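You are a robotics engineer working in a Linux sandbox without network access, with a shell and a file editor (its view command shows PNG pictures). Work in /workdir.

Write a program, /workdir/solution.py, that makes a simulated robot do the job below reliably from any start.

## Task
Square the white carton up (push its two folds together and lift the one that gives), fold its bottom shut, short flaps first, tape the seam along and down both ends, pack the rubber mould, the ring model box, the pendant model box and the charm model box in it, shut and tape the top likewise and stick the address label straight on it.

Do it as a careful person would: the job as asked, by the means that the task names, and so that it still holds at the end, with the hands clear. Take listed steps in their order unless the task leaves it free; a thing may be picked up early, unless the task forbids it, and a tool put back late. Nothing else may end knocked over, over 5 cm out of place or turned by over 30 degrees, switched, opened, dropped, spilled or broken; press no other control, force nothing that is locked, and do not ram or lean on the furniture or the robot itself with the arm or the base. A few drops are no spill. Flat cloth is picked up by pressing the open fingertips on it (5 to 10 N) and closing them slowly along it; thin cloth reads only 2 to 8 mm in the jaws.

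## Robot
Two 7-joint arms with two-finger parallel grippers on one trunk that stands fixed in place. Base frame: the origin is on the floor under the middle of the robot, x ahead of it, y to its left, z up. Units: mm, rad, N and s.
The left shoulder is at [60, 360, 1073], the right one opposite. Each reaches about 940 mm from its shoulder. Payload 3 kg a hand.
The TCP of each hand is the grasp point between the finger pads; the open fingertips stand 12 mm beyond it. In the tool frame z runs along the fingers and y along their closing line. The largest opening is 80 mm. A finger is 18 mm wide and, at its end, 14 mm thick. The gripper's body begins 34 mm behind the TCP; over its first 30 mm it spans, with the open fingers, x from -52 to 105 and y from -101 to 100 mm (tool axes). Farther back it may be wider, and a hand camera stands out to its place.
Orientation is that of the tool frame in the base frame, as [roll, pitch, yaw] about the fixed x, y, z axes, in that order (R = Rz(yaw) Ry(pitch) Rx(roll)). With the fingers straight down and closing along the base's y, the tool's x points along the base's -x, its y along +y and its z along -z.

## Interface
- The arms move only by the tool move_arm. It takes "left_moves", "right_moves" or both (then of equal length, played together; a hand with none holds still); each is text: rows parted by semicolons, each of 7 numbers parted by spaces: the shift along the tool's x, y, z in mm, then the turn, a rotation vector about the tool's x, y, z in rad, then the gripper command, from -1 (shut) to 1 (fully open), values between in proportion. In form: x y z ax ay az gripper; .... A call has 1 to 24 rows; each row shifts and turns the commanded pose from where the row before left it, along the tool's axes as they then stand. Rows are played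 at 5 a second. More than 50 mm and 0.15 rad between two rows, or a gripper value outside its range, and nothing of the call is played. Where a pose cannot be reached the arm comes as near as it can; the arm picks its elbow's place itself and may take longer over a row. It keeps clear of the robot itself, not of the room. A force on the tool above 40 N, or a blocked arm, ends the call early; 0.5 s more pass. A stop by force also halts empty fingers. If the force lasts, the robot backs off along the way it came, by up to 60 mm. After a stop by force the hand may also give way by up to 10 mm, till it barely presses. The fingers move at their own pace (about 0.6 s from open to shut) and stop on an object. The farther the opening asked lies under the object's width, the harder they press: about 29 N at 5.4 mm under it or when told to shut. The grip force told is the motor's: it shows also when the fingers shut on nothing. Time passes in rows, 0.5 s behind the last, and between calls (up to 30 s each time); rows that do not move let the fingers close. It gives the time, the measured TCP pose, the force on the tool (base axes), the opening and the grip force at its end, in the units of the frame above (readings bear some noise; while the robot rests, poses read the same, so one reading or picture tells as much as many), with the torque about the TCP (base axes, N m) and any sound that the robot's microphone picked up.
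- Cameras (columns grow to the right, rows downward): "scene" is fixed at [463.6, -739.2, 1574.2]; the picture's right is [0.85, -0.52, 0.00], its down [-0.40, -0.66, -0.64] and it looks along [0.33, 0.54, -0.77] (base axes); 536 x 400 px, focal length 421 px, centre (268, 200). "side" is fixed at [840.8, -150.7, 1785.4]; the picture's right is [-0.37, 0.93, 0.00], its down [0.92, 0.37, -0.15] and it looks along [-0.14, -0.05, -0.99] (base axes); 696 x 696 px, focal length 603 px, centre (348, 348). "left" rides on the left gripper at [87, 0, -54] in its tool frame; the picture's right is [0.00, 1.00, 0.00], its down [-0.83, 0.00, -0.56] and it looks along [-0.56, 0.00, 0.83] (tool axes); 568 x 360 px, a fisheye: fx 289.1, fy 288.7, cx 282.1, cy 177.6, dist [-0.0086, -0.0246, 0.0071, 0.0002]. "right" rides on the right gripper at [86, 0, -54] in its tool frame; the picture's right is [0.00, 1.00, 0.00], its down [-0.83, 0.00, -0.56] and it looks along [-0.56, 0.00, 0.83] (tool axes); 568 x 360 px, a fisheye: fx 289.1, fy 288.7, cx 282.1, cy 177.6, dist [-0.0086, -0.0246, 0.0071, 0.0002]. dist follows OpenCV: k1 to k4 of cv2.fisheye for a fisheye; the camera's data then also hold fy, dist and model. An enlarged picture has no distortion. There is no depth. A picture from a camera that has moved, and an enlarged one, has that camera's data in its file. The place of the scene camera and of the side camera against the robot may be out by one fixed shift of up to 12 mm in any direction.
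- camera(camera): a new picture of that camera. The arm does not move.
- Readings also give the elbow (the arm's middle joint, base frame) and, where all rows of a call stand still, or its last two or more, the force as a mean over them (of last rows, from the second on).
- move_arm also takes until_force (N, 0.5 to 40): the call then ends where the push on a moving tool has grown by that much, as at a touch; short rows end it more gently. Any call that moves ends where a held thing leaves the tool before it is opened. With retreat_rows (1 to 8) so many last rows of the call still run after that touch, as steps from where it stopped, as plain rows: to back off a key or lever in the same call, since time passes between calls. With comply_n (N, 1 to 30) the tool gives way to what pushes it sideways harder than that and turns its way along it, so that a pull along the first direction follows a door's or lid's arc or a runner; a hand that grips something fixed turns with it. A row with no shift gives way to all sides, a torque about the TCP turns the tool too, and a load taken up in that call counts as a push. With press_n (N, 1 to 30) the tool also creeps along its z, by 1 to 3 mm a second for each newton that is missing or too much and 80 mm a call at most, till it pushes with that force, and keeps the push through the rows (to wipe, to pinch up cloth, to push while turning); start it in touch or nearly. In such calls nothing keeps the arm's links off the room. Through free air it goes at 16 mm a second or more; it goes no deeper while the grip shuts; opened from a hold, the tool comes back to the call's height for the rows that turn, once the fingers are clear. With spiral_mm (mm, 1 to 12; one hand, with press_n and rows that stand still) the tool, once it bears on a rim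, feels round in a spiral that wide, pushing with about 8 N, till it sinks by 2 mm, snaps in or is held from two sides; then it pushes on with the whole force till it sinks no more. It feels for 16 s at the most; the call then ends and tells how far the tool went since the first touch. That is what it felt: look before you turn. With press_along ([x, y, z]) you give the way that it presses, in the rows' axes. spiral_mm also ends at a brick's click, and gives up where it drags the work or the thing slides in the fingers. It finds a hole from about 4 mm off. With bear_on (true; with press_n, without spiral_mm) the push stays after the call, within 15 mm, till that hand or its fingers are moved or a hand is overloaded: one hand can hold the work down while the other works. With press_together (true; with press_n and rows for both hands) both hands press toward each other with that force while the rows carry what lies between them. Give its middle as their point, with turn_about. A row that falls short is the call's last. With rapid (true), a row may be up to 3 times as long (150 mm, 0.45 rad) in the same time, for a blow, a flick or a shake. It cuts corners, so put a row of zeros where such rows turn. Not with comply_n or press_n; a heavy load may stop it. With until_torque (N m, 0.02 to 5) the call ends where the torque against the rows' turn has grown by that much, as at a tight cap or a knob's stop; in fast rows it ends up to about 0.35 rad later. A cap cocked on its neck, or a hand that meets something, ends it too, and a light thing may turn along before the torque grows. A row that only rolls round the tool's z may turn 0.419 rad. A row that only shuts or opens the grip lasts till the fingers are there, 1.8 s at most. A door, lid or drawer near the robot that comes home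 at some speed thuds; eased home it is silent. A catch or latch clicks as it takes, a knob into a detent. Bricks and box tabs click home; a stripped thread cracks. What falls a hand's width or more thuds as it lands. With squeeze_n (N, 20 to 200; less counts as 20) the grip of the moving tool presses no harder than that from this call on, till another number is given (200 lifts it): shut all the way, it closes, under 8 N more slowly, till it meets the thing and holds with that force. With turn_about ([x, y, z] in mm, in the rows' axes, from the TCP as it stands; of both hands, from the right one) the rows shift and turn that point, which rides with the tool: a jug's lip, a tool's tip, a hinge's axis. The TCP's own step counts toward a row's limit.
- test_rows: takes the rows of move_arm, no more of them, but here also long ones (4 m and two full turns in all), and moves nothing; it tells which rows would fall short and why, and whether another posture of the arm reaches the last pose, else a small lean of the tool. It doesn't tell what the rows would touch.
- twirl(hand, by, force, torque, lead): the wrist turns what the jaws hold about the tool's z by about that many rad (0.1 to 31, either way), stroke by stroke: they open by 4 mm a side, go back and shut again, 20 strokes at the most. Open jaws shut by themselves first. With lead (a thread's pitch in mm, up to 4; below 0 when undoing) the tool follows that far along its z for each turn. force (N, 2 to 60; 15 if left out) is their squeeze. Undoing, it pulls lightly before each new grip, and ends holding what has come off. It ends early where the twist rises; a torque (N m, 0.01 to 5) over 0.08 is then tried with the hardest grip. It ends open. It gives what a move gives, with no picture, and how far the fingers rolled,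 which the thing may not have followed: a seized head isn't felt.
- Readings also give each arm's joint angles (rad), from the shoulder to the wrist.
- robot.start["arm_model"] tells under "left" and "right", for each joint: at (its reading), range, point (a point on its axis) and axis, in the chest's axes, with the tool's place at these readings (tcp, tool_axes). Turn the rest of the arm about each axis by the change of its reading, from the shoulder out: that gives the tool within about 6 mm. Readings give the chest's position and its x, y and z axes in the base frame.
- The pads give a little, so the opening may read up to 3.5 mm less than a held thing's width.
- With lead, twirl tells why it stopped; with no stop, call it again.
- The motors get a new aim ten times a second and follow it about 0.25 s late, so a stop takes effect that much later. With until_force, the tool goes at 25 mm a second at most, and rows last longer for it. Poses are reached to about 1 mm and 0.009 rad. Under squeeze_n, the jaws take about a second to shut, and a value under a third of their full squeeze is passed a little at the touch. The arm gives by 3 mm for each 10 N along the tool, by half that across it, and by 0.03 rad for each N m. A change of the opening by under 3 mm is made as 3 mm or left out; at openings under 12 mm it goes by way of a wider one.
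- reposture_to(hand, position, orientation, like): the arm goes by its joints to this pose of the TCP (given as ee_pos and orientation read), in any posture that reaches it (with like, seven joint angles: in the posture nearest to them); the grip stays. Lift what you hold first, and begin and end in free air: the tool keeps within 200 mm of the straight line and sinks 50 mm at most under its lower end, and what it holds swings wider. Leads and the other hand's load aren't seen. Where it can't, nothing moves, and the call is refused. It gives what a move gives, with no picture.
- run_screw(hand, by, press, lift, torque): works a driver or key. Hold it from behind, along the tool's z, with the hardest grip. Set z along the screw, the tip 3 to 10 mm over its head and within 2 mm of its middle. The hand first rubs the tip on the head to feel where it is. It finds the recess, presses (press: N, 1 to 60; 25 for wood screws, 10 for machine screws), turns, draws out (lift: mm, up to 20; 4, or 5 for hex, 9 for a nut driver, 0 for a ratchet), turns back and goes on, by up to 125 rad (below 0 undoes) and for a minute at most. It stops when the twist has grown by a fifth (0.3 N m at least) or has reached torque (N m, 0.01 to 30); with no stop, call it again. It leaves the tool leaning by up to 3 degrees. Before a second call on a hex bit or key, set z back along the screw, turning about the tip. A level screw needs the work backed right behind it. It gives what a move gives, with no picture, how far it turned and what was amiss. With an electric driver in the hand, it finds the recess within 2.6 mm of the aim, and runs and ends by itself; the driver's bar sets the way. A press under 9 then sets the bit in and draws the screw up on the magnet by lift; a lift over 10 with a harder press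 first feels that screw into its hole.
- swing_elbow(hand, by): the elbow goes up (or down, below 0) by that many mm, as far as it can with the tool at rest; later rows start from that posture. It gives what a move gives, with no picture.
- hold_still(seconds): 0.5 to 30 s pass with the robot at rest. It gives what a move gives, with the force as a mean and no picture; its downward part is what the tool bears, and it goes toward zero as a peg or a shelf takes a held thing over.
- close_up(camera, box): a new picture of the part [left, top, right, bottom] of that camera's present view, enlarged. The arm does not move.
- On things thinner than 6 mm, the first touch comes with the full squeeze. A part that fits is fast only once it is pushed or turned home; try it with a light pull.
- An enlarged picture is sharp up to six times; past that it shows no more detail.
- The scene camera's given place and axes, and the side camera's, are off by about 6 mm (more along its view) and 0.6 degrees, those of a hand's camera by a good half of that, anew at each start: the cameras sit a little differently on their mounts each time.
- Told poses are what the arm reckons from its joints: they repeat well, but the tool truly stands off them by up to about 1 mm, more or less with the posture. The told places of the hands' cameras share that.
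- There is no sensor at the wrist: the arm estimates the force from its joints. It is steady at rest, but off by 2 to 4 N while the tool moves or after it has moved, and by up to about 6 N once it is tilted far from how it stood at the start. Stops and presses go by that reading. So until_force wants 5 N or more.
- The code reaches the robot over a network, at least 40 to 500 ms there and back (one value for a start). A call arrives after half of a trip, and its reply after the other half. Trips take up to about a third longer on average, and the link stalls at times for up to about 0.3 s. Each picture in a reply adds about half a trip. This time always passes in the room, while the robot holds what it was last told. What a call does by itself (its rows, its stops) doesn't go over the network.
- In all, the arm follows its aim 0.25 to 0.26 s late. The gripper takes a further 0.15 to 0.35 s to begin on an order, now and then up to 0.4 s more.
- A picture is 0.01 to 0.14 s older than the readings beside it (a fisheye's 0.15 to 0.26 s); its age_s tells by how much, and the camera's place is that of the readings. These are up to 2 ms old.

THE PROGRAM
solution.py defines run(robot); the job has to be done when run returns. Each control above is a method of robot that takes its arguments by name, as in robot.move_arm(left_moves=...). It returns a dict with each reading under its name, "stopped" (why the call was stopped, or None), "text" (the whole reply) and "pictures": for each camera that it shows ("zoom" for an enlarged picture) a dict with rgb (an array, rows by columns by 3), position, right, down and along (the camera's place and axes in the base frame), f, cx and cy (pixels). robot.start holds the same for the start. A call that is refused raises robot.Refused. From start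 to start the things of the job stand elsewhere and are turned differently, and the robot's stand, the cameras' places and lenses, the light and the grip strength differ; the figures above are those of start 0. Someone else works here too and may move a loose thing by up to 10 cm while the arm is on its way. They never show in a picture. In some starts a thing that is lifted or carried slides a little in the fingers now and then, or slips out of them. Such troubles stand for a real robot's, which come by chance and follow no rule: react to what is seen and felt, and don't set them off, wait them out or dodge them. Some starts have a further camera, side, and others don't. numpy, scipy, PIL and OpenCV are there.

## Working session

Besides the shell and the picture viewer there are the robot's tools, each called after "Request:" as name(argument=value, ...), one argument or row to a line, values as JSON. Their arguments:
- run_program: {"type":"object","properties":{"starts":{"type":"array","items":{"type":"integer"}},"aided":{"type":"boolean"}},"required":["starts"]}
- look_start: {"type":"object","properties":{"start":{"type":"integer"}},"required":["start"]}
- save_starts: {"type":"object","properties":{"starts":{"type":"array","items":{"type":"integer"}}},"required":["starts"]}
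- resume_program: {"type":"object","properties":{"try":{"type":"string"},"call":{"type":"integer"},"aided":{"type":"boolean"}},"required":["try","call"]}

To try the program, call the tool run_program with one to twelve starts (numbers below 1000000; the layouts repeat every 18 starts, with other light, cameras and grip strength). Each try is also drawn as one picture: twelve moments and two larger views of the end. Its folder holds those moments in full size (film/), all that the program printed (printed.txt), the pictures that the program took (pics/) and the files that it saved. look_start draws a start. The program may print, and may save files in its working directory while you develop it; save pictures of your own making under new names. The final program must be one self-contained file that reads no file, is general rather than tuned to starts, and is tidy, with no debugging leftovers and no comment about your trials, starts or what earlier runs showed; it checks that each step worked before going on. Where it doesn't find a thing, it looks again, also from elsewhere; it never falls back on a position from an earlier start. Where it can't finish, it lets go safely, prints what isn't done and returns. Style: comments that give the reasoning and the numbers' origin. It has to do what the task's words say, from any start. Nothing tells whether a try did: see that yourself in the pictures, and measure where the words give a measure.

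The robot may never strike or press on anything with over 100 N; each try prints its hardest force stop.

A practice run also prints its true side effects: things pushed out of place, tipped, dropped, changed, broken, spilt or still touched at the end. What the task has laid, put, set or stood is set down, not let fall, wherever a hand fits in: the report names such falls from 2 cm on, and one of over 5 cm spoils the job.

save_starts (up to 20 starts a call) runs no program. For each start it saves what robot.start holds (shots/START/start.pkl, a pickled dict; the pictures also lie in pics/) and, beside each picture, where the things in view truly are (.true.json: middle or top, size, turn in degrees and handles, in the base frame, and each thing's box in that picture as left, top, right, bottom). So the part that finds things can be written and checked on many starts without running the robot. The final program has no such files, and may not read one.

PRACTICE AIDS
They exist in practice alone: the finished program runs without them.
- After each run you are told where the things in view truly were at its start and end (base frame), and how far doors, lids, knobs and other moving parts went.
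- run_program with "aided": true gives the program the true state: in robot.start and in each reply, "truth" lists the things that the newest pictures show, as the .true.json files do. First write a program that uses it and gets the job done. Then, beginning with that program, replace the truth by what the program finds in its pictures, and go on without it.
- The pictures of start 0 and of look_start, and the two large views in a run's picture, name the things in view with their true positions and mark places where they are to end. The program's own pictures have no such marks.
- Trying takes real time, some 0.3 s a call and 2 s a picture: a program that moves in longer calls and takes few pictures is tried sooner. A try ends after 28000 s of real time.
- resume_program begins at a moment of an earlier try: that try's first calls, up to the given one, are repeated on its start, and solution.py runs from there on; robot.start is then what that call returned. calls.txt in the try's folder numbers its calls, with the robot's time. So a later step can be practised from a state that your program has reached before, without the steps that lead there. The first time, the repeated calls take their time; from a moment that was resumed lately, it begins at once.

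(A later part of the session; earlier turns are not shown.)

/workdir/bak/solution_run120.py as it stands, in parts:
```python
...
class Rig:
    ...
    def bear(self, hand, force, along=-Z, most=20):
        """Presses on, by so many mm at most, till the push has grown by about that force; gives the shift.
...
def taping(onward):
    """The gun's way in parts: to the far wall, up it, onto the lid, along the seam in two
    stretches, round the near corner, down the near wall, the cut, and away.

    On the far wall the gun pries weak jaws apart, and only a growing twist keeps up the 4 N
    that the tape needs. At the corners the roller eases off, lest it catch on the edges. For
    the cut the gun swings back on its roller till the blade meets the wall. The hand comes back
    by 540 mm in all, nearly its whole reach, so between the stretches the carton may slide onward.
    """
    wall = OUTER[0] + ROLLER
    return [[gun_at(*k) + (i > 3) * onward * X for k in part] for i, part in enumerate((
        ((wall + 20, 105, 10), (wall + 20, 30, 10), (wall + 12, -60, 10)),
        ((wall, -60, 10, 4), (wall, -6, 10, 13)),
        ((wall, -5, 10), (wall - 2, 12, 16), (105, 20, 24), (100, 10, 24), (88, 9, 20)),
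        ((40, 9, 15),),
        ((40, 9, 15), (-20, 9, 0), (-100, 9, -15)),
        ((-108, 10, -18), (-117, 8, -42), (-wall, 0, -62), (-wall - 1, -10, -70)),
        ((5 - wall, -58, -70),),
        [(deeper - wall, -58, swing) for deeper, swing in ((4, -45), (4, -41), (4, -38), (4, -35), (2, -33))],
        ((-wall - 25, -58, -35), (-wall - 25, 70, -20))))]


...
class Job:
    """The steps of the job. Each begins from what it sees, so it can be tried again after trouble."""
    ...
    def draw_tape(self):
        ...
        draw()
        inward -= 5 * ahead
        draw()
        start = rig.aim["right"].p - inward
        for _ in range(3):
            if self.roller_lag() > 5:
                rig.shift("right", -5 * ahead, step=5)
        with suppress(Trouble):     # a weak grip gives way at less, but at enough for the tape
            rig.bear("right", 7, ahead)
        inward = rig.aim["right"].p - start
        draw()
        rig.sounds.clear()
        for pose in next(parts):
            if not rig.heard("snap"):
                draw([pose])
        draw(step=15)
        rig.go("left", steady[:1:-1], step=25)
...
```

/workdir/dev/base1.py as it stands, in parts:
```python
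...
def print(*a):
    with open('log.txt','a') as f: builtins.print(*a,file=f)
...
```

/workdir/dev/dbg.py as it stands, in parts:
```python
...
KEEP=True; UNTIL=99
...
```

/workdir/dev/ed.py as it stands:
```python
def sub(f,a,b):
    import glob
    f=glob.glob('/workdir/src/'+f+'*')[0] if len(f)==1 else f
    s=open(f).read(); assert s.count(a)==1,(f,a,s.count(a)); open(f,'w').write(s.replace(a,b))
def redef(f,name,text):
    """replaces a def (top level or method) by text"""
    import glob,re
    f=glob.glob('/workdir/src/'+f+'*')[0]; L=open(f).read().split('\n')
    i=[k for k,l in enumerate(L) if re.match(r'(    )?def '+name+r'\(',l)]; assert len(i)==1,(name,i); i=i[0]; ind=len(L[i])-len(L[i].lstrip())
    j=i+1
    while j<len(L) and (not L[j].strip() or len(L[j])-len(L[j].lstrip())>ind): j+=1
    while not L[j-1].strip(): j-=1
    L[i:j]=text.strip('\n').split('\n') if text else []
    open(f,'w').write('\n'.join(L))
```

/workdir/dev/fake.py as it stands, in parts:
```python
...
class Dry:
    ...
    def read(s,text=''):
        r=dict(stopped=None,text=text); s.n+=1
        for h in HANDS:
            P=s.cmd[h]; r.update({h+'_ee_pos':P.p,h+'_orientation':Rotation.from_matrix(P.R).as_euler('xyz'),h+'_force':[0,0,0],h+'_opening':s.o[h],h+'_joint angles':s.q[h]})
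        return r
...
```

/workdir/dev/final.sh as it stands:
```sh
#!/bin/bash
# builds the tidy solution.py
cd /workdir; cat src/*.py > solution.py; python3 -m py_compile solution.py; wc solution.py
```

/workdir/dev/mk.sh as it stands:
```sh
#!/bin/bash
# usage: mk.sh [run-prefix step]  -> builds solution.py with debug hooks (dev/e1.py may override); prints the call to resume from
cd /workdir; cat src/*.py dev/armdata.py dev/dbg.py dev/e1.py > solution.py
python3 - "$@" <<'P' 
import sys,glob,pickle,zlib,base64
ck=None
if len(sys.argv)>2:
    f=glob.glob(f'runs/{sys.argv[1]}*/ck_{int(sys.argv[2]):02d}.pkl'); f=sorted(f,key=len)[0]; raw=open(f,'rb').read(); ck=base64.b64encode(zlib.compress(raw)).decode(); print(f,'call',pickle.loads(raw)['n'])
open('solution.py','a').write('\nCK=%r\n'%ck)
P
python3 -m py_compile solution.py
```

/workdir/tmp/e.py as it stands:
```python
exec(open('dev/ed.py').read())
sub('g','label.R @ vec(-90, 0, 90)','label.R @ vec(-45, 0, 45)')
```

```bash
cd /workdir && python3 - <<'P'
exec(open('dev/ed.py').read())
sub('d','((wall, -60, 10, 4), (wall, -6, 10, 13)),','((wall, -60, 10, 7), (wall, -6, 10, 15)),')
sub('g','rig.bear("right", 7, ahead)','rig.bear("right", 9, ahead)')
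P
cat > dev/e1.py <<'P'
OOPS=1; UNTIL=5; KEEP=False
_dt=Job.draw_tape
def dt(s): print('GRIPF',s.rig.reading['right_finger_force']); return _dt(s)
Job.draw_tape=dt
P
dev/mk.sh
```

```text
(no output)
```

Request:
run_program(
  starts=[138,120,52,58,49,64],
)

```text
start 138: the program ran to its end; ended at 652 s after 366 calls; force stops 0; side effects: none; picture: runs/122_start138/film.png
truly, at the start (base frame, mm): white carton middle [692.0, -216.0, 742.0], turned -100.0 degrees; rubber mould middle [679.0, 213.0, 750.0], turned -100.0 degrees; white carton inside top [651.0, -208.0, 818.0], turned -100.0 degrees; ring model box middle [583.0, 108.0, 758.0], turned -157.0 degrees; pendant model box middle [572.0, 255.0, 755.0], turned 173.0 degrees; charm model box middle [625.0, -22.0, 755.0], turned -6.0 degrees; address label middle [688.0, 95.0, 815.0], turned -96.0 degrees; white carton front bottom flap middle [607.0, -201.0, 742.0], turned to 0.0 degrees (shut 90.0, open 0.0); white carton left bottom flap middle [616.0, -172.0, 748.0], turned to 0.0 degrees (shut 90.0, open 0.0); white carton back bottom flap middle [581.0, -348.0, 751.0], turned to 0.0 degrees (shut 90.0, open 0.0); white carton right bottom flap middle [580.0, -379.0, 744.0], turned to -0.0 degrees (shut 90.0, open 0.0); white carton left wall middle [698.0, -186.0, 748.0], turned to 2.0 degrees (shut 90.0, open 0.0); white carton back wall middle [666.0, -363.0, 751.0], turned to 178.0 degrees (shut 90.0, open 0.0); label feeder middle [714.0, 92.0, 777.0], turned -96.0 degrees; white carton right wall middle [661.0, -393.0, 744.0], turned to 2.0 degrees (shut 90.0, open 0.0); white carton left top flap middle [779.0, -200.0, 748.0], turned to 0.0 degrees (shut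 90.0, open 0.0)
truly, at the end (base frame, mm): white carton middle [548.0, -337.0, 864.0], turned -1.0 degrees; rubber mould middle [679.0, 213.0, 750.0], turned -100.0 degrees; white carton inside top [549.0, -260.0, 906.0], turned -1.0 degrees; ring model box middle [583.0, 108.0, 758.0], turned -157.0 degrees; pendant model box middle [572.0, 255.0, 755.0], turned 173.0 degrees; charm model box middle [625.0, -22.0, 755.0], turned -6.0 degrees; address label middle [688.0, 95.0, 815.0], turned -96.0 degrees; white carton right bottom flap middle [619.0, -260.0, 908.0], turned to 89.8 degrees (shut 90.0, open 0.0); white carton right wall middle [657.0, -261.0, 864.0], turned to 89.2 degrees (shut 90.0, open 0.0); white carton front bottom flap middle [549.0, -298.0, 912.0], turned to 90.1 degrees (shut 90.0, open 0.0); white carton back bottom flap middle [552.0, -221.0, 912.0], turned to 90.1 degrees (shut 90.0, open 0.0); white carton back wall middle [552.0, -183.0, 864.0], turned to 90.8 degrees (shut 90.0, open 0.0); white carton left bottom flap middle [481.0, -259.0, 908.0], turned to 89.8 degrees (shut 90.0, open 0.0); white carton right top flap middle [657.0, -261.0, 782.0], turned to -0.0 degrees (shut 90.0, open 0.0); white carton left wall middle [443.0, -258.0, 864.0], turned to 89.2 degrees (shut 90.0, open 0.0); white carton front top flap middle [548.0, -335.0, 778.0], turned to 1.9 degrees (shut 90.0, open 0.0)
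truly, parts that move: white carton front bottom flap turns from 90 (shut) to 0 (open) degrees: 0 at the start, -1.6 to 90.3 on the way, 90.1 at the end; white carton left bottom flap turns from 90 (shut) to 0 (open) degrees: 0 at the start, 0 to 108.3 on the way, 89.8 at the end; white carton back bottom flap turns from 90 (shut) to 0 (open) degrees: 0 at the start, -1.5 to 90.3 on the way, 90.1 at the end; white carton right bottom flap turns from 90 (shut) to 0 (open) degrees: -0 at the start, -0 to 107.9 on the way, 89.8 at the end; white carton left wall turns from 90 (shut) to 0 (open) degrees: 2 at the start, 2 to 100.3 on the way, 89.2 at the end; white carton back wall turns from 90 (shut) to 0 (open) degrees: 178 at the start, 79.7 to 178 on the way, 90.8 at the end; white carton right wall turns from 90 (shut) to 0 (open) degrees: 2 at the start, 2 to 100.3 on the way, 89.2 at the end; white carton left top flap turns from 90 (shut) to 0 (open) degrees: 0 at the start, 0 to 0 on the way, 0 at the end

start 120: the program ran to its end; ended at 636 s after 379 calls; force stops 0; side effects: none; picture: runs/122_start120/film.png
truly, at the start (base frame, mm): white carton middle [692.0, -215.0, 742.0], turned -100.0 degrees; rubber mould middle [679.0, 213.0, 750.0], turned -100.0 degrees; white carton inside top [651.0, -208.0, 818.0], turned -100.0 degrees; ring model box middle [583.0, 108.0, 758.0], turned -157.0 degrees; pendant model box middle [572.0, 256.0, 755.0], turned 173.0 degrees; charm model box middle [625.0, -21.0, 755.0], turned -6.0 degrees; address label middle [688.0, 95.0, 815.0], turned -96.0 degrees; white carton front bottom flap middle [607.0, -201.0, 742.0], turned to 0.0 degrees (shut 90.0, open 0.0); white carton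 left bottom flap middle [616.0, -172.0, 748.0], turned to 0.0 degrees (shut 90.0, open 0.0); white carton back bottom flap middle [581.0, -348.0, 751.0], turned to 0.0 degrees (shut 90.0, open 0.0); white carton left wall middle [698.0, -186.0, 748.0], turned to 2.0 degrees (shut 90.0, open 0.0); white carton back wall middle [666.0, -363.0, 751.0], turned to 178.0 degrees (shut 90.0, open 0.0); white carton left top flap middle [779.0, -200.0, 748.0], turned to 0.0 degrees (shut 90.0, open 0.0); label feeder middle [714.0, 93.0, 777.0], turned -96.0 degrees; white carton front top flap middle [777.0, -230.0, 742.0], turned to 0.0 degrees (shut 90.0, open 0.0); white carton back top flap middle [751.0, -378.0, 751.0], turned to 0.0 degrees (shut 90.0, open 0.0)
truly, at the end (base frame, mm): white carton middle [581.0, -211.0, 864.0], turned 17.0 degrees; rubber mould middle [679.0, 213.0, 750.0], turned -100.0 degrees; white carton inside top [559.0, -138.0, 906.0], turned 17.0 degrees; ring model box middle [583.0, 108.0, 758.0], turned -157.0 degrees; pendant model box middle [572.0, 256.0, 755.0], turned 173.0 degrees; charm model box middle [798.0, 271.0, 755.0], turned -6.0 degrees; address label middle [688.0, 95.0, 815.0], turned -96.0 degrees; white carton right bottom flap middle [625.0, -117.0, 908.0], turned to 89.9 degrees (shut 90.0, open 0.0); white carton right wall middle [662.0, -106.0, 864.0], turned to 88.8 degrees (shut 90.0, open 0.0); white carton front bottom flap middle [570.0, -175.0, 912.0], turned to 90.2 degrees (shut 90.0, open 0.0); white carton back bottom flap middle [550.0, -100.0, 912.0], turned to 90.2 degrees (shut 90.0, open 0.0); white carton left bottom flap middle [494.0, -158.0, 908.0], turned to 89.9 degrees (shut 90.0, open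 0.0); white carton back wall middle [539.0, -64.0, 864.0], turned to 91.2 degrees (shut 90.0, open 0.0); white carton right top flap middle [662.0, -106.0, 782.0], turned to -0.0 degrees (shut 90.0, open 0.0); white carton left wall middle [458.0, -169.0, 864.0], turned to 88.8 degrees (shut 90.0, open 0.0); white carton front top flap middle [581.0, -210.0, 778.0], turned to 2.0 degrees (shut 90.0, open 0.0)
truly, parts that move: white carton front bottom flap turns from 90 (shut) to 0 (open) degrees: 0 at the start, -1.6 to 90.3 on the way, 90.2 at the end; white carton left bottom flap turns from 90 (shut) to 0 (open) degrees: 0 at the start, 0 to 106.6 on the way, 89.9 at the end; white carton back bottom flap turns from 90 (shut) to 0 (open) degrees: 0 at the start, -1.5 to 90.3 on the way, 90.2 at the end; white carton left wall turns from 90 (shut) to 0 (open) degrees: 2 at the start, 2 to 98.4 on the way, 88.8 at the end; white carton back wall turns from 90 (shut) to 0 (open) degrees: 178 at the start, 81.6 to 178 on the way, 91.2 at the end; white carton left top flap turns from 90 (shut) to 0 (open) degrees: 0 at the start, 0 to 0 on the way, 0 at the end; white carton front top flap turns from 90 (shut) to 0 (open) degrees: 0 at the start, 0 to 6.3 on the way, 2 at the end; white carton back top flap turns from 90 (shut) to 0 (open) degrees: 0 at the start, -0.4 to 1.6 on the way, 0.3 at the end

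start 52: the program ran to its end; ended at 736 s after 373 calls; force stops 0; side effects: none; picture: runs/122_start52/film.png
truly, at the start (base frame, mm): white carton middle [653.0, -147.0, 742.0], turned -98.0 degrees; rubber mould middle [626.0, 67.0, 750.0], turned -31.0 degrees; white carton inside top [611.0, -141.0, 818.0], turned -98.0 degrees; ring model box middle [531.0, 50.0, 758.0], turned -2.0 degrees; pendant model box middle [579.0, 242.0, 755.0], turned 57.0 degrees; charm model box middle [487.0, 177.0, 755.0], turned 126.0 degrees; address label middle [744.0, 157.0, 815.0], turned -95.0 degrees; white carton back bottom flap middle [546.0, -284.0, 751.0], turned to 0.0 degrees (shut 90.0, open 0.0); white carton right bottom flap middle [546.0, -314.0, 744.0], turned to -0.0 degrees (shut 90.0, open 0.0); white carton back wall middle [632.0, -296.0, 751.0], turned to 178.0 degrees (shut 90.0, open 0.0); white carton right wall middle [628.0, -326.0, 744.0], turned to 2.0 degrees (shut 90.0, open 0.0); white carton front bottom flap middle [568.0, -135.0, 742.0], turned to 0.0 degrees (shut 90.0, open 0.0); label feeder middle [770.0, 155.0, 777.0], turned -95.0 degrees; white carton left bottom flap middle [576.0, -106.0, 748.0], turned to 0.0 degrees (shut 90.0, open 0.0); white carton left wall middle [657.0, -118.0, 748.0], turned to 2.0 degrees (shut 90.0, open 0.0); white carton back top flap middle [717.0, -308.0, 751.0], turned to 0.0 degrees (shut 90.0, open 0.0)
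truly, at the end (base frame, mm): white carton middle [583.0, -216.0, 864.0], turned 5.0 degrees; rubber mould middle [626.0, 67.0, 750.0], turned -31.0 degrees; white carton inside top [576.0, -140.0, 906.0], turned 5.0 degrees; ring model box middle [499.0, 350.0, 758.0], turned -3.0 degrees; pendant model box middle [579.0, 242.0, 755.0], turned 57.0 degrees; charm model box middle [487.0, 177.0, 755.0], turned 126.0 degrees; address label middle [744.0, 157.0, 815.0], turned -95.0 degrees; white carton right bottom flap middle [645.0, -133.0, 908.0], turned to 89.9 degrees (shut 90.0, open 0.0); white carton right wall middle [683.0, -130.0, 864.0], turned to 89.3 degrees (shut 90.0, open 0.0); white carton front bottom flap middle [580.0, -178.0, 912.0], turned to 90.1 degrees (shut 90.0, open 0.0); white carton back bottom flap middle [574.0, -101.0, 912.0], turned to 90.2 degrees (shut 90.0, open 0.0); white carton left bottom flap middle [509.0, -147.0, 908.0], turned to 89.9 degrees (shut 90.0, open 0.0); white carton back wall middle [571.0, -63.0, 864.0], turned to 90.7 degrees (shut 90.0, open 0.0); white carton right top flap middle [683.0, -130.0, 782.0], turned to -0.0 degrees (shut 90.0, open 0.0); white carton left wall middle [471.0, -150.0, 864.0], turned to 89.3 degrees (shut 90.0, open 0.0); white carton front top flap middle [583.0, -216.0, 778.0], turned to 1.3 degrees (shut 90.0, open 0.0)
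truly, parts that move: white carton back bottom flap turns from 90 (shut) to 0 (open) degrees: 0 at the start, -1.5 to 90.3 on the way, 90.2 at the end; white carton right bottom flap turns from 90 (shut) to 0 (open) degrees: -0 at the start, -0 to 107.8 on the way, 89.9 at the end; white carton back wall turns from 90 (shut) to 0 (open) degrees: 178 at the start, 80.2 to 178 on the way, 90.7 at the end; white carton right wall turns from 90 (shut) to 0 (open) degrees: 2 at the start, 2 to 99.8 on the way, 89.3 at the end; white carton front bottom flap turns from 90 (shut) to 0 (open) degrees: 0 at the start, -1.6 to 90.3 on the way, 90.1 at the end; white carton left bottom flap turns from 90 (shut) to 0 (open) degrees: 0 at the start, 0 to 108.4 on the way, 89.9 at the end; white carton left wall turns from 90 (shut) to 0 (open) degrees: 2 at the start, 2 to 99.8 on the way, 89.3 at the end; white carton back top flap turns from 90 (shut) to 0 (open) degrees: 0 at the start, -0.8 to 1.9 on the way, -0.3 at the end

start 58: the program ran to its end; ended at 747 s after 414 calls; force stops 0; side effects: none; picture: runs/122_start58/film.png
truly, at the start (base frame, mm): white carton middle [550.0, -173.0, 742.0], turned -27.0 degrees; rubber mould middle [526.0, 73.0, 750.0], turned 163.0 degrees; white carton inside top [531.0, -211.0, 818.0], turned -27.0 degrees; ring model box middle [442.0, 94.0, 758.0], turned -19.0 degrees; pendant model box middle [493.0, 306.0, 755.0], turned -137.0 degrees; charm model box middle [530.0, 208.0, 755.0], turned -31.0 degrees; address label middle [657.0, 210.0, 815.0], turned -115.0 degrees; label feeder middle [681.0, 199.0, 777.0], turned -115.0 degrees; white carton left bottom flap middle [486.0, -233.0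, 748.0], turned to 0.0 degrees (shut 90.0, open 0.0); white carton front bottom flap middle [511.0, -250.0, 742.0], turned to 0.0 degrees (shut 90.0, open 0.0); white carton left wall middle [523.0, -160.0, 748.0], turned to 2.0 degrees (shut 90.0, open 0.0); white carton left top flap middle [560.0, -86.0, 748.0], turned to 0.0 degrees (shut 90.0, open 0.0); white carton back bottom flap middle [645.0, -318.0, 751.0], turned to 0.0 degrees (shut 90.0, open 0.0); white carton front top flap middle [589.0, -96.0, 742.0], turned to 0.0 degrees (shut 90.0, open 0.0); white carton back wall middle [684.0, -240.0, 751.0], turned to 178.0 degrees (shut 90.0, open 0.0); white carton back top flap middle [723.0, -163.0, 751.0], turned to 0.0 degrees (shut 90.0, open 0.0)
truly, at the end (base frame, mm): white carton middle [677.0, -190.0, 864.0], turned 24.0 degrees; rubber mould middle [701.0, 352.0, 750.0], turned 73.0 degrees; white carton inside top [646.0, -120.0, 906.0], turned 24.0 degrees; ring model box middle [442.0, 94.0, 758.0], turned -19.0 degrees; pendant model box middle [493.0, 306.0, 755.0], turned -137.0 degrees; charm model box middle [530.0, 208.0, 755.0], turned -31.0 degrees; address label middle [657.0, 210.0, 815.0], turned -115.0 degrees; white carton right bottom flap middle [710.0, -91.0, 908.0], turned to 89.9 degrees (shut 90.0, open 0.0); white carton right wall middle [745.0, -76.0, 864.0], turned to 89.1 degrees (shut 90.0, open 0.0); white carton front bottom flap middle [662.0, -155.0, 912.0], turned to 90.2 degrees (shut 90.0, open 0.0); white carton back bottom flap middle [633.0, -83.0, 912.0], turned to 90.2 degrees (shut 90.0, open 0.0); white carton back wall middle [617.0, -48.0, 864.0], turned to 90.9 degrees (shut 90.0, open 0.0);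 white carton left bottom flap middle [584.0, -147.0, 908.0], turned to 89.9 degrees (shut 90.0, open 0.0); white carton right top flap middle [745.0, -76.0, 782.0], turned to -0.0 degrees (shut 90.0, open 0.0); carton leaflet middle [936.0, -175.0, 873.0], turned -85.0 degrees; white carton left wall middle [549.0, -162.0, 864.0], turned to 89.1 degrees (shut 90.0, open 0.0)
truly, parts that move: white carton left bottom flap turns from 90 (shut) to 0 (open) degrees: 0 at the start, 0 to 107.3 on the way, 89.9 at the end; white carton front bottom flap turns from 90 (shut) to 0 (open) degrees: 0 at the start, -1.9 to 90.3 on the way, 90.2 at the end; white carton left wall turns from 90 (shut) to 0 (open) degrees: 2 at the start, 2 to 99.8 on the way, 89.1 at the end; white carton left top flap turns from 90 (shut) to 0 (open) degrees: 0 at the start, 0 to 0 on the way, 0 at the end; white carton back bottom flap turns from 90 (shut) to 0 (open) degrees: 0 at the start, -2.2 to 90.3 on the way, 90.2 at the end; white carton front top flap turns from 90 (shut) to 0 (open) degrees: 0 at the start, 0 to 5.4 on the way, 1.9 at the end; white carton back wall turns from 90 (shut) to 0 (open) degrees: 178 at the start, 80.2 to 178 on the way, 90.9 at the end; white carton back top flap turns from 90 (shut) to 0 (open) degrees: 0 at the start, -0.4 to 2.1 on the way, 0 at the end

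start 49: the program ran to its end; ended at 592 s after 286 calls; force stops 0; side effects: none; picture: runs/122_start49/film.png
truly, at the start (base frame, mm): white carton middle [541.0, -112.0, 742.0], turned -96.0 degrees; rubber mould middle [510.0, 80.0, 750.0], turned 19.0 degrees; white carton inside top [499.0, -107.0, 818.0], turned -96.0 degrees; ring model box middle [417.0, 75.0, 758.0], turned 2.0 degrees; pendant model box middle [506.0, 281.0, 755.0], turned 59.0 degrees; charm model box middle [623.0, 258.0, 755.0], turned -105.0 degrees; address label middle [719.0, 112.0, 815.0], turned -61.0 degrees; white carton back wall middle [526.0, -261.0, 751.0], turned to 178.0 degrees (shut 90.0, open 0.0); white carton back bottom flap middle [440.0, -252.0, 751.0], turned to 0.0 degrees (shut 90.0, open 0.0); white carton front bottom flap middle [455.0, -103.0, 742.0], turned to 0.0 degrees (shut 90.0, open 0.0); white carton left wall middle [544.0, -82.0, 748.0], turned to 2.0 degrees (shut 90.0, open 0.0); white carton left bottom flap middle [462.0, -73.0, 748.0], turned to 0.0 degrees (shut 90.0, open 0.0); white carton right wall middle [523.0, -291.0, 744.0], turned to 2.0 degrees (shut 90.0, open 0.0); white carton right bottom flap middle [441.0, -282.0, 744.0], turned to -0.0 degrees (shut 90.0, open 0.0); white carton back top flap middle [612.0, -270.0, 751.0], turned to 0.0 degrees (shut 90.0, open 0.0); white carton front top flap middle [627.0, -120.0, 742.0], turned to 0.0 degrees (shut 90.0, open 0.0)
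truly, at the end (base frame, mm): white carton middle [592.0, -174.0, 864.0], turned -2.0 degrees; rubber mould middle [701.0, 350.0, 750.0], turned 19.0 degrees; white carton inside top [594.0, -97.0, 906.0], turned -2.0 degrees; ring model box middle [821.0, 293.0, 758.0], turned 91.0 degrees; pendant model box middle [506.0, 281.0, 755.0], turned 59.0 degrees; charm model box middle [623.0, 258.0, 755.0], turned -105.0 degrees; address label middle [719.0, 112.0, 815.0], turned -61.0 degrees; red tape gun middle [658.0, -502.0, 769.0], turned 12.0 degrees; white carton front top flap middle [592.0, -173.0, 778.0], turned to 2.0 degrees (shut 90.0, open 0.0); white carton front bottom flap middle [592.0, -147.0, 939.0], turned to 45.5 degrees (shut 90.0, open 0.0); carton leaflet middle [897.0, -184.0, 873.0], turned -91.0 degrees; white carton right wall middle [703.0, -101.0, 864.0], turned to 88.2 degrees (shut 90.0, open 0.0); white carton left bottom flap middle [527.0, -96.0, 909.0], turned to 88.1 degrees (shut 90.0, open 0.0); white carton right top flap middle [703.0, -101.0, 782.0], turned to -0.0 degrees (shut 90.0, open 0.0)
truly, parts that move: white carton back wall turns from 90 (shut) to 0 (open) degrees: 178 at the start, 81.7 to 178 on the way, 91.8 at the end; white carton back bottom flap turns from 90 (shut) to 0 (open) degrees: 0 at the start, -1.5 to 90.3 on the way, 38.8 at the end; white carton front bottom flap turns from 90 (shut) to 0 (open) degrees: 0 at the start, -1.5 to 90.3 on the way, 45.5 at the end; white carton left wall turns from 90 (shut) to 0 (open) degrees: 2 at the start, 2 to 98.3 on the way, 88.2 at the end; white carton left bottom flap turns from 90 (shut) to 0 (open) degrees: 0 at the start, 0 to 110.2 on the way, 88.1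 at the end; white carton right wall turns from 90 (shut) to 0 (open) degrees: 2 at the start, 2 to 98.3 on the way, 88.2 at the end; white carton right bottom flap turns from 90 (shut) to 0 (open) degrees: -0 at the start, -0 to 106.1 on the way, 87.8 at the end; white carton back top flap turns from 90 (shut) to 0 (open) degrees: 0 at the start, -0.4 to 1.1 on the way, -0.1 at the end

start 64: the program ran to its end; ended at 778 s after 417 calls; force stops 0; side effects: none; picture: runs/122_start64/film.png
truly, at the start (base frame, mm): rubber mould middle [643.0, 147.0, 750.0], turned 69.0 degrees; white carton inside top [610.0, -204.0, 818.0], turned -97.0 degrees; ring model box middle [468.0, -210.0, 758.0], turned 70.0 degrees; pendant model box middle [528.0, 21.0, 755.0], turned -179.0 degrees; charm model box middle [401.0, -49.0, 755.0], turned 125.0 degrees; address label middle [665.0, -14.0, 815.0], turned -71.0 degrees; white carton back bottom flap middle [548.0, -347.0, 751.0], turned to 0.0 degrees (shut 90.0, open 0.0); label feeder middle [690.0, -6.0, 777.0], turned -71.0 degrees; white carton right bottom flap middle [549.0, -378.0, 744.0], turned to -0.0 degrees (shut 90.0, open 0.0); white carton front bottom flap middle [566.0, -199.0, 742.0], turned to 0.0 degrees (shut 90.0, open 0.0); white carton back wall middle [634.0, -358.0, 751.0], turned to 178.0 degrees (shut 90.0, open 0.0); white carton left bottom flap middle [573.0, -169.0, 748.0], turned to 0.0 degrees (shut 90.0, open 0.0); white carton right wall middle [631.0, -388.0, 744.0], turned to 2.0 degrees (shut 90.0, open 0.0); white carton left wall middle [655.0, -179.0, 748.0], turned to 2.0 degrees (shut 90.0, open 0.0); white carton back top flap middle [720.0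, -368.0, 751.0], turned to 0.0 degrees (shut 90.0, open 0.0); white carton right top flap middle [712.0, -397.0, 744.0], turned to -0.0 degrees (shut 90.0, open 0.0)
truly, at the end (base frame, mm): white carton middle [487.0, -239.0, 864.0], turned 8.0 degrees; rubber mould middle [643.0, 147.0, 750.0], turned 69.0 degrees; white carton inside top [477.0, -163.0, 906.0], turned 8.0 degrees; ring model box middle [441.0, 252.0, 758.0], turned 72.0 degrees; pendant model box middle [528.0, 21.0, 755.0], turned -179.0 degrees; charm model box middle [401.0, -49.0, 755.0], turned 125.0 degrees; address label middle [665.0, -14.0, 815.0], turned -71.0 degrees; white carton right bottom flap middle [547.0, -152.0, 908.0], turned to 89.9 degrees (shut 90.0, open 0.0); white carton right wall middle [585.0, -148.0, 864.0], turned to 88.0 degrees (shut 90.0, open 0.0); white carton front bottom flap middle [482.0, -201.0, 912.0], turned to 90.1 degrees (shut 90.0, open 0.0); white carton back bottom flap middle [477.0, -124.0, 912.0], turned to 90.2 degrees (shut 90.0, open 0.0); white carton back wall middle [471.0, -86.0, 864.0], turned to 92.0 degrees (shut 90.0, open 0.0); white carton left bottom flap middle [411.0, -173.0, 908.0], turned to 89.9 degrees (shut 90.0, open 0.0); white carton right top flap middle [585.0, -148.0, 782.0], turned to -0.0 degrees (shut 90.0, open 0.0); white carton left wall middle [373.0, -177.0, 864.0], turned to 88.0 degrees (shut 90.0, open 0.0); white carton front top flap middle [487.0, -239.0, 778.0], turned to -0.8 degrees (shut 90.0, open 0.0)
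truly, parts that move: white carton back bottom flap turns from 90 (shut) to 0 (open) degrees: 0 at the start, -1.5 to 90.3 on the way, 90.2 at the end; white carton right bottom flap turns from 90 (shut) to 0 (open) degrees: -0 at the start, -0 to 106.5 on the way, 89.9 at the end; white carton front bottom flap turns from 90 (shut) to 0 (open) degrees: 0 at the start, -1.4 to 90.3 on the way, 90.1 at the end; white carton back wall turns from 90 (shut) to 0 (open) degrees: 178 at the start, 80.3 to 178 on the way, 92 at the end; white carton left bottom flap turns from 90 (shut) to 0 (open) degrees: 0 at the start, 0 to 110.6 on the way, 89.9 at the end; white carton right wall turns from 90 (shut) to 0 (open) degrees: 2 at the start, 2 to 99.7 on the way, 88 at the end; white carton left wall turns from 90 (shut) to 0 (open) degrees: 2 at the start, 2 to 99.7 on the way, 88 at the end; white carton back top flap turns from 90 (shut) to 0 (open) degrees: 0 at the start, -0.3 to 1.8 on the way, 1.7 at the end
```

```bash
cd /workdir; python3 dev/wall.py 122; for s in 138 120 52 58 49 64; do echo "-- $s $(grep -E 'GRIPF|Trouble|OOPS|STOP|ENOUGH|DONE' runs/122_start$s/log.txt | cut -c1-140 | tr '\n' '|')"; done; tail -12 runs/122_start49/log.txt | cut -c1-170
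```

```text
122_start58   far F 7.8 o27.4  62| idle  2.6 n 9 x-105 F -1.7 o23.7 | down x -99 F -0.9 o24.8 | 62
122_start120  far F 4.8 o27.2  62| idle  0.4 n 9 x-106 F -3.4 o24.3 | down x-100 F -3.7 o25.3 | 60
122_start52   far F 5.2 o26.9  62| idle -1.0 n14 x-102 F -6.7 o25.8 | down x -96 F -6.4 o26.9 | 62
122_start138  far F 5.7 o26.7  42| idle  1.6 n13 x-105 F -3.7 o24.6 | down x -99 F -3.6 o25.9 | 62
122_start64   far F 4.5 o25.2  64| idle -3.6 n 7 x-114 F-12.0 o22.1 | down x-108 F-10.6 o22.1 | 62
-- 138 GRIPF 19.9|DONE #366 t=652|
-- 120 GRIPF 20.1|DONE #379 t=636|
-- 52 GRIPF 21.9|DONE #373 t=735|
-- 58 GRIPF 21.9|DONE #414 t=746|
-- 49    STOP stopped in row 6 (right hand): the held thing left the tool; the commanded pose is now the measured one|Trouble: stopped in row 6 (right hand): the held thing left the tool; the commanded pose is now the measured one|OOPS #284 Trouble <lambda>/tape/pick/shift/go/move/move|ENOUGH|
-- 64 GRIPF 38.3|DONE #417 t=778|
  .fold_long_flap t=561 r p[ 593.  -272.9 1098.4] F[ 0.  -0.5  1.1] o70.0
  see carton #272 [594.7 -97.9 864. ] -1.7 moved 6.6 0.4 q97/1 sk87.8 [94. 39. 86. 45.]  
== 4 tape the bottom #272 t=566
  .grip<pick t=571 r p[ 591.9 -273.3 1099.6] F[ 0.6 -0.4  1.5] o60.1
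  see gun #280 [ 589.9 -522.4  740. ] -9.0 moved 1.5 0.0 q94/1 
  .pick t=586 r p[ 633.5 -529.4  765.2] F[ 0.  -0.7  1.2] o60.1
  .grip<pick t=588 r p[ 633.6 -529.1  765.6] F[-0.8 -1.6  0.1] o22.1
   STOP stopped in row 6 (right hand): the held thing left the tool; the commanded pose is now the measured one
Trouble: stopped in row 6 (right hand): the held thing left the tool; the commanded pose is now the measured one
OOPS #284 Trouble <lambda>/tape/pick/shift/go/move/move
fail t=590 l p[ 420.3  380.6 1180. ] F[-1.1 -0.3 -0.4] o70.0 | r p[ 634.  -528.9  891.6] F[-0.1 -1.6  0.4] o0.0
ENOUGH
```

```bash
cd /workdir && python3 - <<'P'
exec(open('dev/ed.py').read())
sub('d','((wall, -60, 10, 7), (wall, -6, 10, 15)),','((wall, -60, 10, 5), (wall, -40, 10, 11), (wall, -6, 10, 16)),')
P
sed -i 's/^OOPS=1/OOPS=2/' dev/e1.py; dev/mk.sh; sed -n '/== 4/,$p' runs/122_start138/log.txt | grep -E "^(draw|press|start_tape|   heard|  TAPED)" | head -8 | cut -c1-140
```

```text
draw aim [133.  -0. -60.] dev [-1.2 -1.7 -0.4] sw 10 F [ 0.9  0.8 -2.2] o21.9 L [-0.  1. 12.]
   heard rip
start_tape aim [77.  0. 17.] dev [ 4.8 -2.5 -1.6] sw 24 F [ 5.7 -0.6 -5.4] o26.7 L [-2.  1. 11.]
   heard rip
draw aim [88. -0.  9.] dev [-2.5 -1.   2.5] sw 21 F [3.3 0.3 3.3] o22.7 L [ 1.  1. 10.]
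press_roller aim [87. -0.  7.] dev [-2.4 -1.1  3.9] sw 21 F [3.1 0.7 4.8] o22.7 L [ 0.  1. 11.]
   heard rip, rip
draw aim [39. -0.  7.] dev [-3.  -0.5  2.4] sw 16 F [2.7 0.1 0.6] o23.2 L [ 0.  1. 11.]
```

Request:
run_program(
  starts=[138,120],
)

```text
start 138: the program ran to its end; ended at 630 s after 355 calls; force stops 0; side effects: none; picture: runs/123_start138/film.png
truly, at the start (base frame, mm): white carton middle [692.0, -216.0, 742.0], turned -100.0 degrees; rubber mould middle [679.0, 213.0, 750.0], turned -100.0 degrees; white carton inside top [651.0, -208.0, 818.0], turned -100.0 degrees; ring model box middle [583.0, 108.0, 758.0], turned -157.0 degrees; pendant model box middle [572.0, 255.0, 755.0], turned 173.0 degrees; charm model box middle [625.0, -22.0, 755.0], turned -6.0 degrees; address label middle [688.0, 95.0, 815.0], turned -96.0 degrees; white carton front bottom flap middle [607.0, -201.0, 742.0], turned to 0.0 degrees (shut 90.0, open 0.0); white carton left bottom flap middle [616.0, -172.0, 748.0], turned to 0.0 degrees (shut 90.0, open 0.0); white carton back bottom flap middle [581.0, -348.0, 751.0], turned to 0.0 degrees (shut 90.0, open 0.0); white carton right bottom flap middle [580.0, -379.0, 744.0], turned to -0.0 degrees (shut 90.0, open 0.0); white carton left wall middle [698.0, -186.0, 748.0], turned to 2.0 degrees (shut 90.0, open 0.0); white carton back wall middle [666.0, -363.0, 751.0], turned to 178.0 degrees (shut 90.0, open 0.0); label feeder middle [714.0, 92.0, 777.0], turned -96.0 degrees; white carton right wall middle [661.0, -393.0, 744.0], turned to 2.0 degrees (shut 90.0, open 0.0); white carton left top flap middle [779.0, -200.0, 748.0], turned to 0.0 degrees (shut 90.0, open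 0.0)
truly, at the end (base frame, mm): white carton middle [549.0, -338.0, 864.0], turned 0.0 degrees; rubber mould middle [679.0, 213.0, 750.0], turned -100.0 degrees; white carton inside top [550.0, -261.0, 906.0], turned 0.0 degrees; ring model box middle [583.0, 108.0, 758.0], turned -157.0 degrees; pendant model box middle [572.0, 255.0, 755.0], turned 173.0 degrees; charm model box middle [625.0, -22.0, 755.0], turned -6.0 degrees; address label middle [688.0, 95.0, 815.0], turned -96.0 degrees; white carton right bottom flap middle [619.0, -261.0, 908.0], turned to 89.8 degrees (shut 90.0, open 0.0); white carton right wall middle [658.0, -261.0, 864.0], turned to 89.0 degrees (shut 90.0, open 0.0); white carton front bottom flap middle [549.0, -299.0, 912.0], turned to 90.1 degrees (shut 90.0, open 0.0); white carton back bottom flap middle [552.0, -222.0, 912.0], turned to 90.1 degrees (shut 90.0, open 0.0); white carton back wall middle [552.0, -184.0, 864.0], turned to 91.0 degrees (shut 90.0, open 0.0); white carton left bottom flap middle [482.0, -261.0, 908.0], turned to 89.8 degrees (shut 90.0, open 0.0); white carton right top flap middle [658.0, -261.0, 782.0], turned to -0.0 degrees (shut 90.0, open 0.0); white carton left wall middle [444.0, -260.0, 864.0], turned to 89.0 degrees (shut 90.0, open 0.0); white carton front top flap middle [549.0, -337.0, 778.0], turned to 1.4 degrees (shut 90.0, open 0.0)
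truly, parts that move: white carton front bottom flap turns from 90 (shut) to 0 (open) degrees: 0 at the start, -1.6 to 90.3 on the way, 90.1 at the end; white carton left bottom flap turns from 90 (shut) to 0 (open) degrees: 0 at the start, 0 to 109.8 on the way, 89.8 at the end; white carton back bottom flap turns from 90 (shut) to 0 (open) degrees: 0 at the start, -1.5 to 90.3 on the way, 90.1 at the end; white carton right bottom flap turns from 90 (shut) to 0 (open) degrees: -0 at the start, -0 to 107.3 on the way, 89.8 at the end; white carton left wall turns from 90 (shut) to 0 (open) degrees: 2 at the start, 2 to 100.2 on the way, 89 at the end; white carton back wall turns from 90 (shut) to 0 (open) degrees: 178 at the start, 79.8 to 178 on the way, 91 at the end; white carton right wall turns from 90 (shut) to 0 (open) degrees: 2 at the start, 2 to 100.2 on the way, 89 at the end; white carton left top flap turns from 90 (shut) to 0 (open) degrees: 0 at the start, 0 to 0 on the way, 0 at the end

start 120: the program ran to its end; ended at 625 s after 377 calls; force stops 0; side effects: none; picture: runs/123_start120/film.png
truly, at the start (base frame, mm): white carton middle [692.0, -215.0, 742.0], turned -100.0 degrees; rubber mould middle [679.0, 213.0, 750.0], turned -100.0 degrees; white carton inside top [651.0, -208.0, 818.0], turned -100.0 degrees; ring model box middle [583.0, 108.0, 758.0], turned -157.0 degrees; pendant model box middle [572.0, 256.0, 755.0], turned 173.0 degrees; charm model box middle [625.0, -21.0, 755.0], turned -6.0 degrees; address label middle [688.0, 95.0, 815.0], turned -96.0 degrees; white carton front bottom flap middle [607.0, -201.0, 742.0], turned to 0.0 degrees (shut 90.0, open 0.0); white carton left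 bottom flap middle [616.0, -172.0, 748.0], turned to 0.0 degrees (shut 90.0, open 0.0); white carton back bottom flap middle [581.0, -348.0, 751.0], turned to 0.0 degrees (shut 90.0, open 0.0); white carton left wall middle [698.0, -186.0, 748.0], turned to 2.0 degrees (shut 90.0, open 0.0); white carton back wall middle [666.0, -363.0, 751.0], turned to 178.0 degrees (shut 90.0, open 0.0); white carton left top flap middle [779.0, -200.0, 748.0], turned to 0.0 degrees (shut 90.0, open 0.0); label feeder middle [714.0, 93.0, 777.0], turned -96.0 degrees; white carton front top flap middle [777.0, -230.0, 742.0], turned to 0.0 degrees (shut 90.0, open 0.0); white carton back top flap middle [751.0, -378.0, 751.0], turned to 0.0 degrees (shut 90.0, open 0.0)
truly, at the end (base frame, mm): white carton middle [583.0, -212.0, 864.0], turned 18.0 degrees; rubber mould middle [679.0, 213.0, 750.0], turned -100.0 degrees; white carton inside top [560.0, -138.0, 906.0], turned 18.0 degrees; ring model box middle [583.0, 108.0, 758.0], turned -157.0 degrees; pendant model box middle [572.0, 256.0, 755.0], turned 173.0 degrees; charm model box middle [777.0, 290.0, 755.0], turned -6.0 degrees; address label middle [688.0, 95.0, 815.0], turned -96.0 degrees; white carton right bottom flap middle [626.0, -117.0, 908.0], turned to 89.9 degrees (shut 90.0, open 0.0); white carton right wall middle [663.0, -106.0, 864.0], turned to 89.2 degrees (shut 90.0, open 0.0); white carton front bottom flap middle [572.0, -175.0, 912.0], turned to 90.2 degrees (shut 90.0, open 0.0); white carton back bottom flap middle [550.0, -101.0, 912.0], turned to 90.2 degrees (shut 90.0, open 0.0); white carton left bottom flap middle [495.0, -159.0, 908.0], turned to 89.9 degrees (shut 90.0, open 0.0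); white carton back wall middle [538.0, -64.0, 864.0], turned to 90.8 degrees (shut 90.0, open 0.0); white carton right top flap middle [663.0, -106.0, 782.0], turned to -0.0 degrees (shut 90.0, open 0.0); white carton left wall middle [459.0, -170.0, 864.0], turned to 89.2 degrees (shut 90.0, open 0.0); white carton front top flap middle [583.0, -210.0, 778.0], turned to 2.0 degrees (shut 90.0, open 0.0)
truly, parts that move: white carton front bottom flap turns from 90 (shut) to 0 (open) degrees: 0 at the start, -1.6 to 90.3 on the way, 90.2 at the end; white carton left bottom flap turns from 90 (shut) to 0 (open) degrees: 0 at the start, 0 to 106 on the way, 89.9 at the end; white carton back bottom flap turns from 90 (shut) to 0 (open) degrees: 0 at the start, -1.5 to 90.3 on the way, 90.2 at the end; white carton left wall turns from 90 (shut) to 0 (open) degrees: 2 at the start, 2 to 98.9 on the way, 89.2 at the end; white carton back wall turns from 90 (shut) to 0 (open) degrees: 178 at the start, 81.1 to 178 on the way, 90.8 at the end; white carton left top flap turns from 90 (shut) to 0 (open) degrees: 0 at the start, 0 to 0 on the way, 0 at the end; white carton front top flap turns from 90 (shut) to 0 (open) degrees: 0 at the start, 0 to 4.4 on the way, 2 at the end; white carton back top flap turns from 90 (shut) to 0 (open) degrees: 0 at the start, -0.2 to 1.6 on the way, -0.1 at the end
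```

```bash
cd /workdir; python3 dev/wall.py 123; grep -E 'Trouble|STOP' runs/123_start*/log.txt; sed -n '/== 4/,$p' runs/123_start138/log.txt | grep -E "^(draw|press|start_tape|   heard|  TAPED|  INHAND|  see (gun|carton))" | cut -c1-130 | head -14; ls runs/123_start138/pics | tail -3
```

```text
123_start120  far F 5.0 o27.8  64| idle  0.4 n 8 x-105 F -3.2 o24.0 | down x -99 F -4.0 o25.3 | 62
123_start138  far F 4.4 o27.3  62| idle  1.8 n13 x-103 F -3.1 o25.4 | down x -97 F -2.6 o26.7 | 62
  see gun #231 [ 701.9 -563.   740.1] 5.8 moved 1.2 0.2 q94/1 
  see carton #244 [ 610.4 -156.5  864.1] -21.3 moved 0.7 0.0 q93/1 sk88.8 [85. 36. 85. 45.]  
draw aim [133.  -0. -60.] dev [-1.5  0.8  0.1] sw 10 F [ 1.   0.6 -2.9] o21.9 L [-1.  1. 13.]
   heard rip
start_tape aim [75. -0. 19.] dev [ 5.2  0.4 -2.3] sw 25 F [ 4.4  0.  -3.9] o27.3 L [-3.  1. 12.]
   heard rip
draw aim [88. -0.  9.] dev [-3.7  1.6  2.6] sw 21 F [ 2.7 -0.2  1.6] o22.7 L [-2.  1. 11.]
press_roller aim [87. -0.  7.] dev [-3.6  1.4  3.3] sw 21 F [ 2.7 -0.2  3.1] o23.0 L [-2.  1. 12.]
press_roller aim [87. -0.  6.] dev [-4.   1.1  3.5] sw 21 F [ 2.4 -0.1  3.5] o23.0 L [-2.  1. 12.]
   heard rip, rip
draw aim [39. -1.  6.] dev [-4.1  1.3  2.6] sw 16 F [2.7 1.6 4.4] o23.5 L [-1.  1. 11.]
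  see carton #260 [ 683.3 -185.6  864.1] -20.9 moved 1.6 0.4 q95/1 sk88.2 [90. 90. 90. 90.]  
   heard rip, rip, rip
   heard rip
392_right.png
398_right.json
398_right.png
```

```bash
cd /workdir && cp -r src bak/src_c20b && dev/final.sh && awk 'length > 120 {print FILENAME": "FNR": "length}' solution.py; grep -n -i -E "truth|debug|trial|open\(|pickle|imwrite|\brun [0-9]|start [0-9]" solution.py; grep -n "print(" solution.py; md5sum solution.py
```

```text
  2383  15550 119262 solution.py
2367:                print("Trouble:", trouble)
2375:                print("Trouble:", trouble)
2383:    print("Not done: " + "; ".join(name for name, _ in job.steps) if job.steps else "Done.")
c019b082da7437df358d65f0d5d2f7ac  solution.py
```

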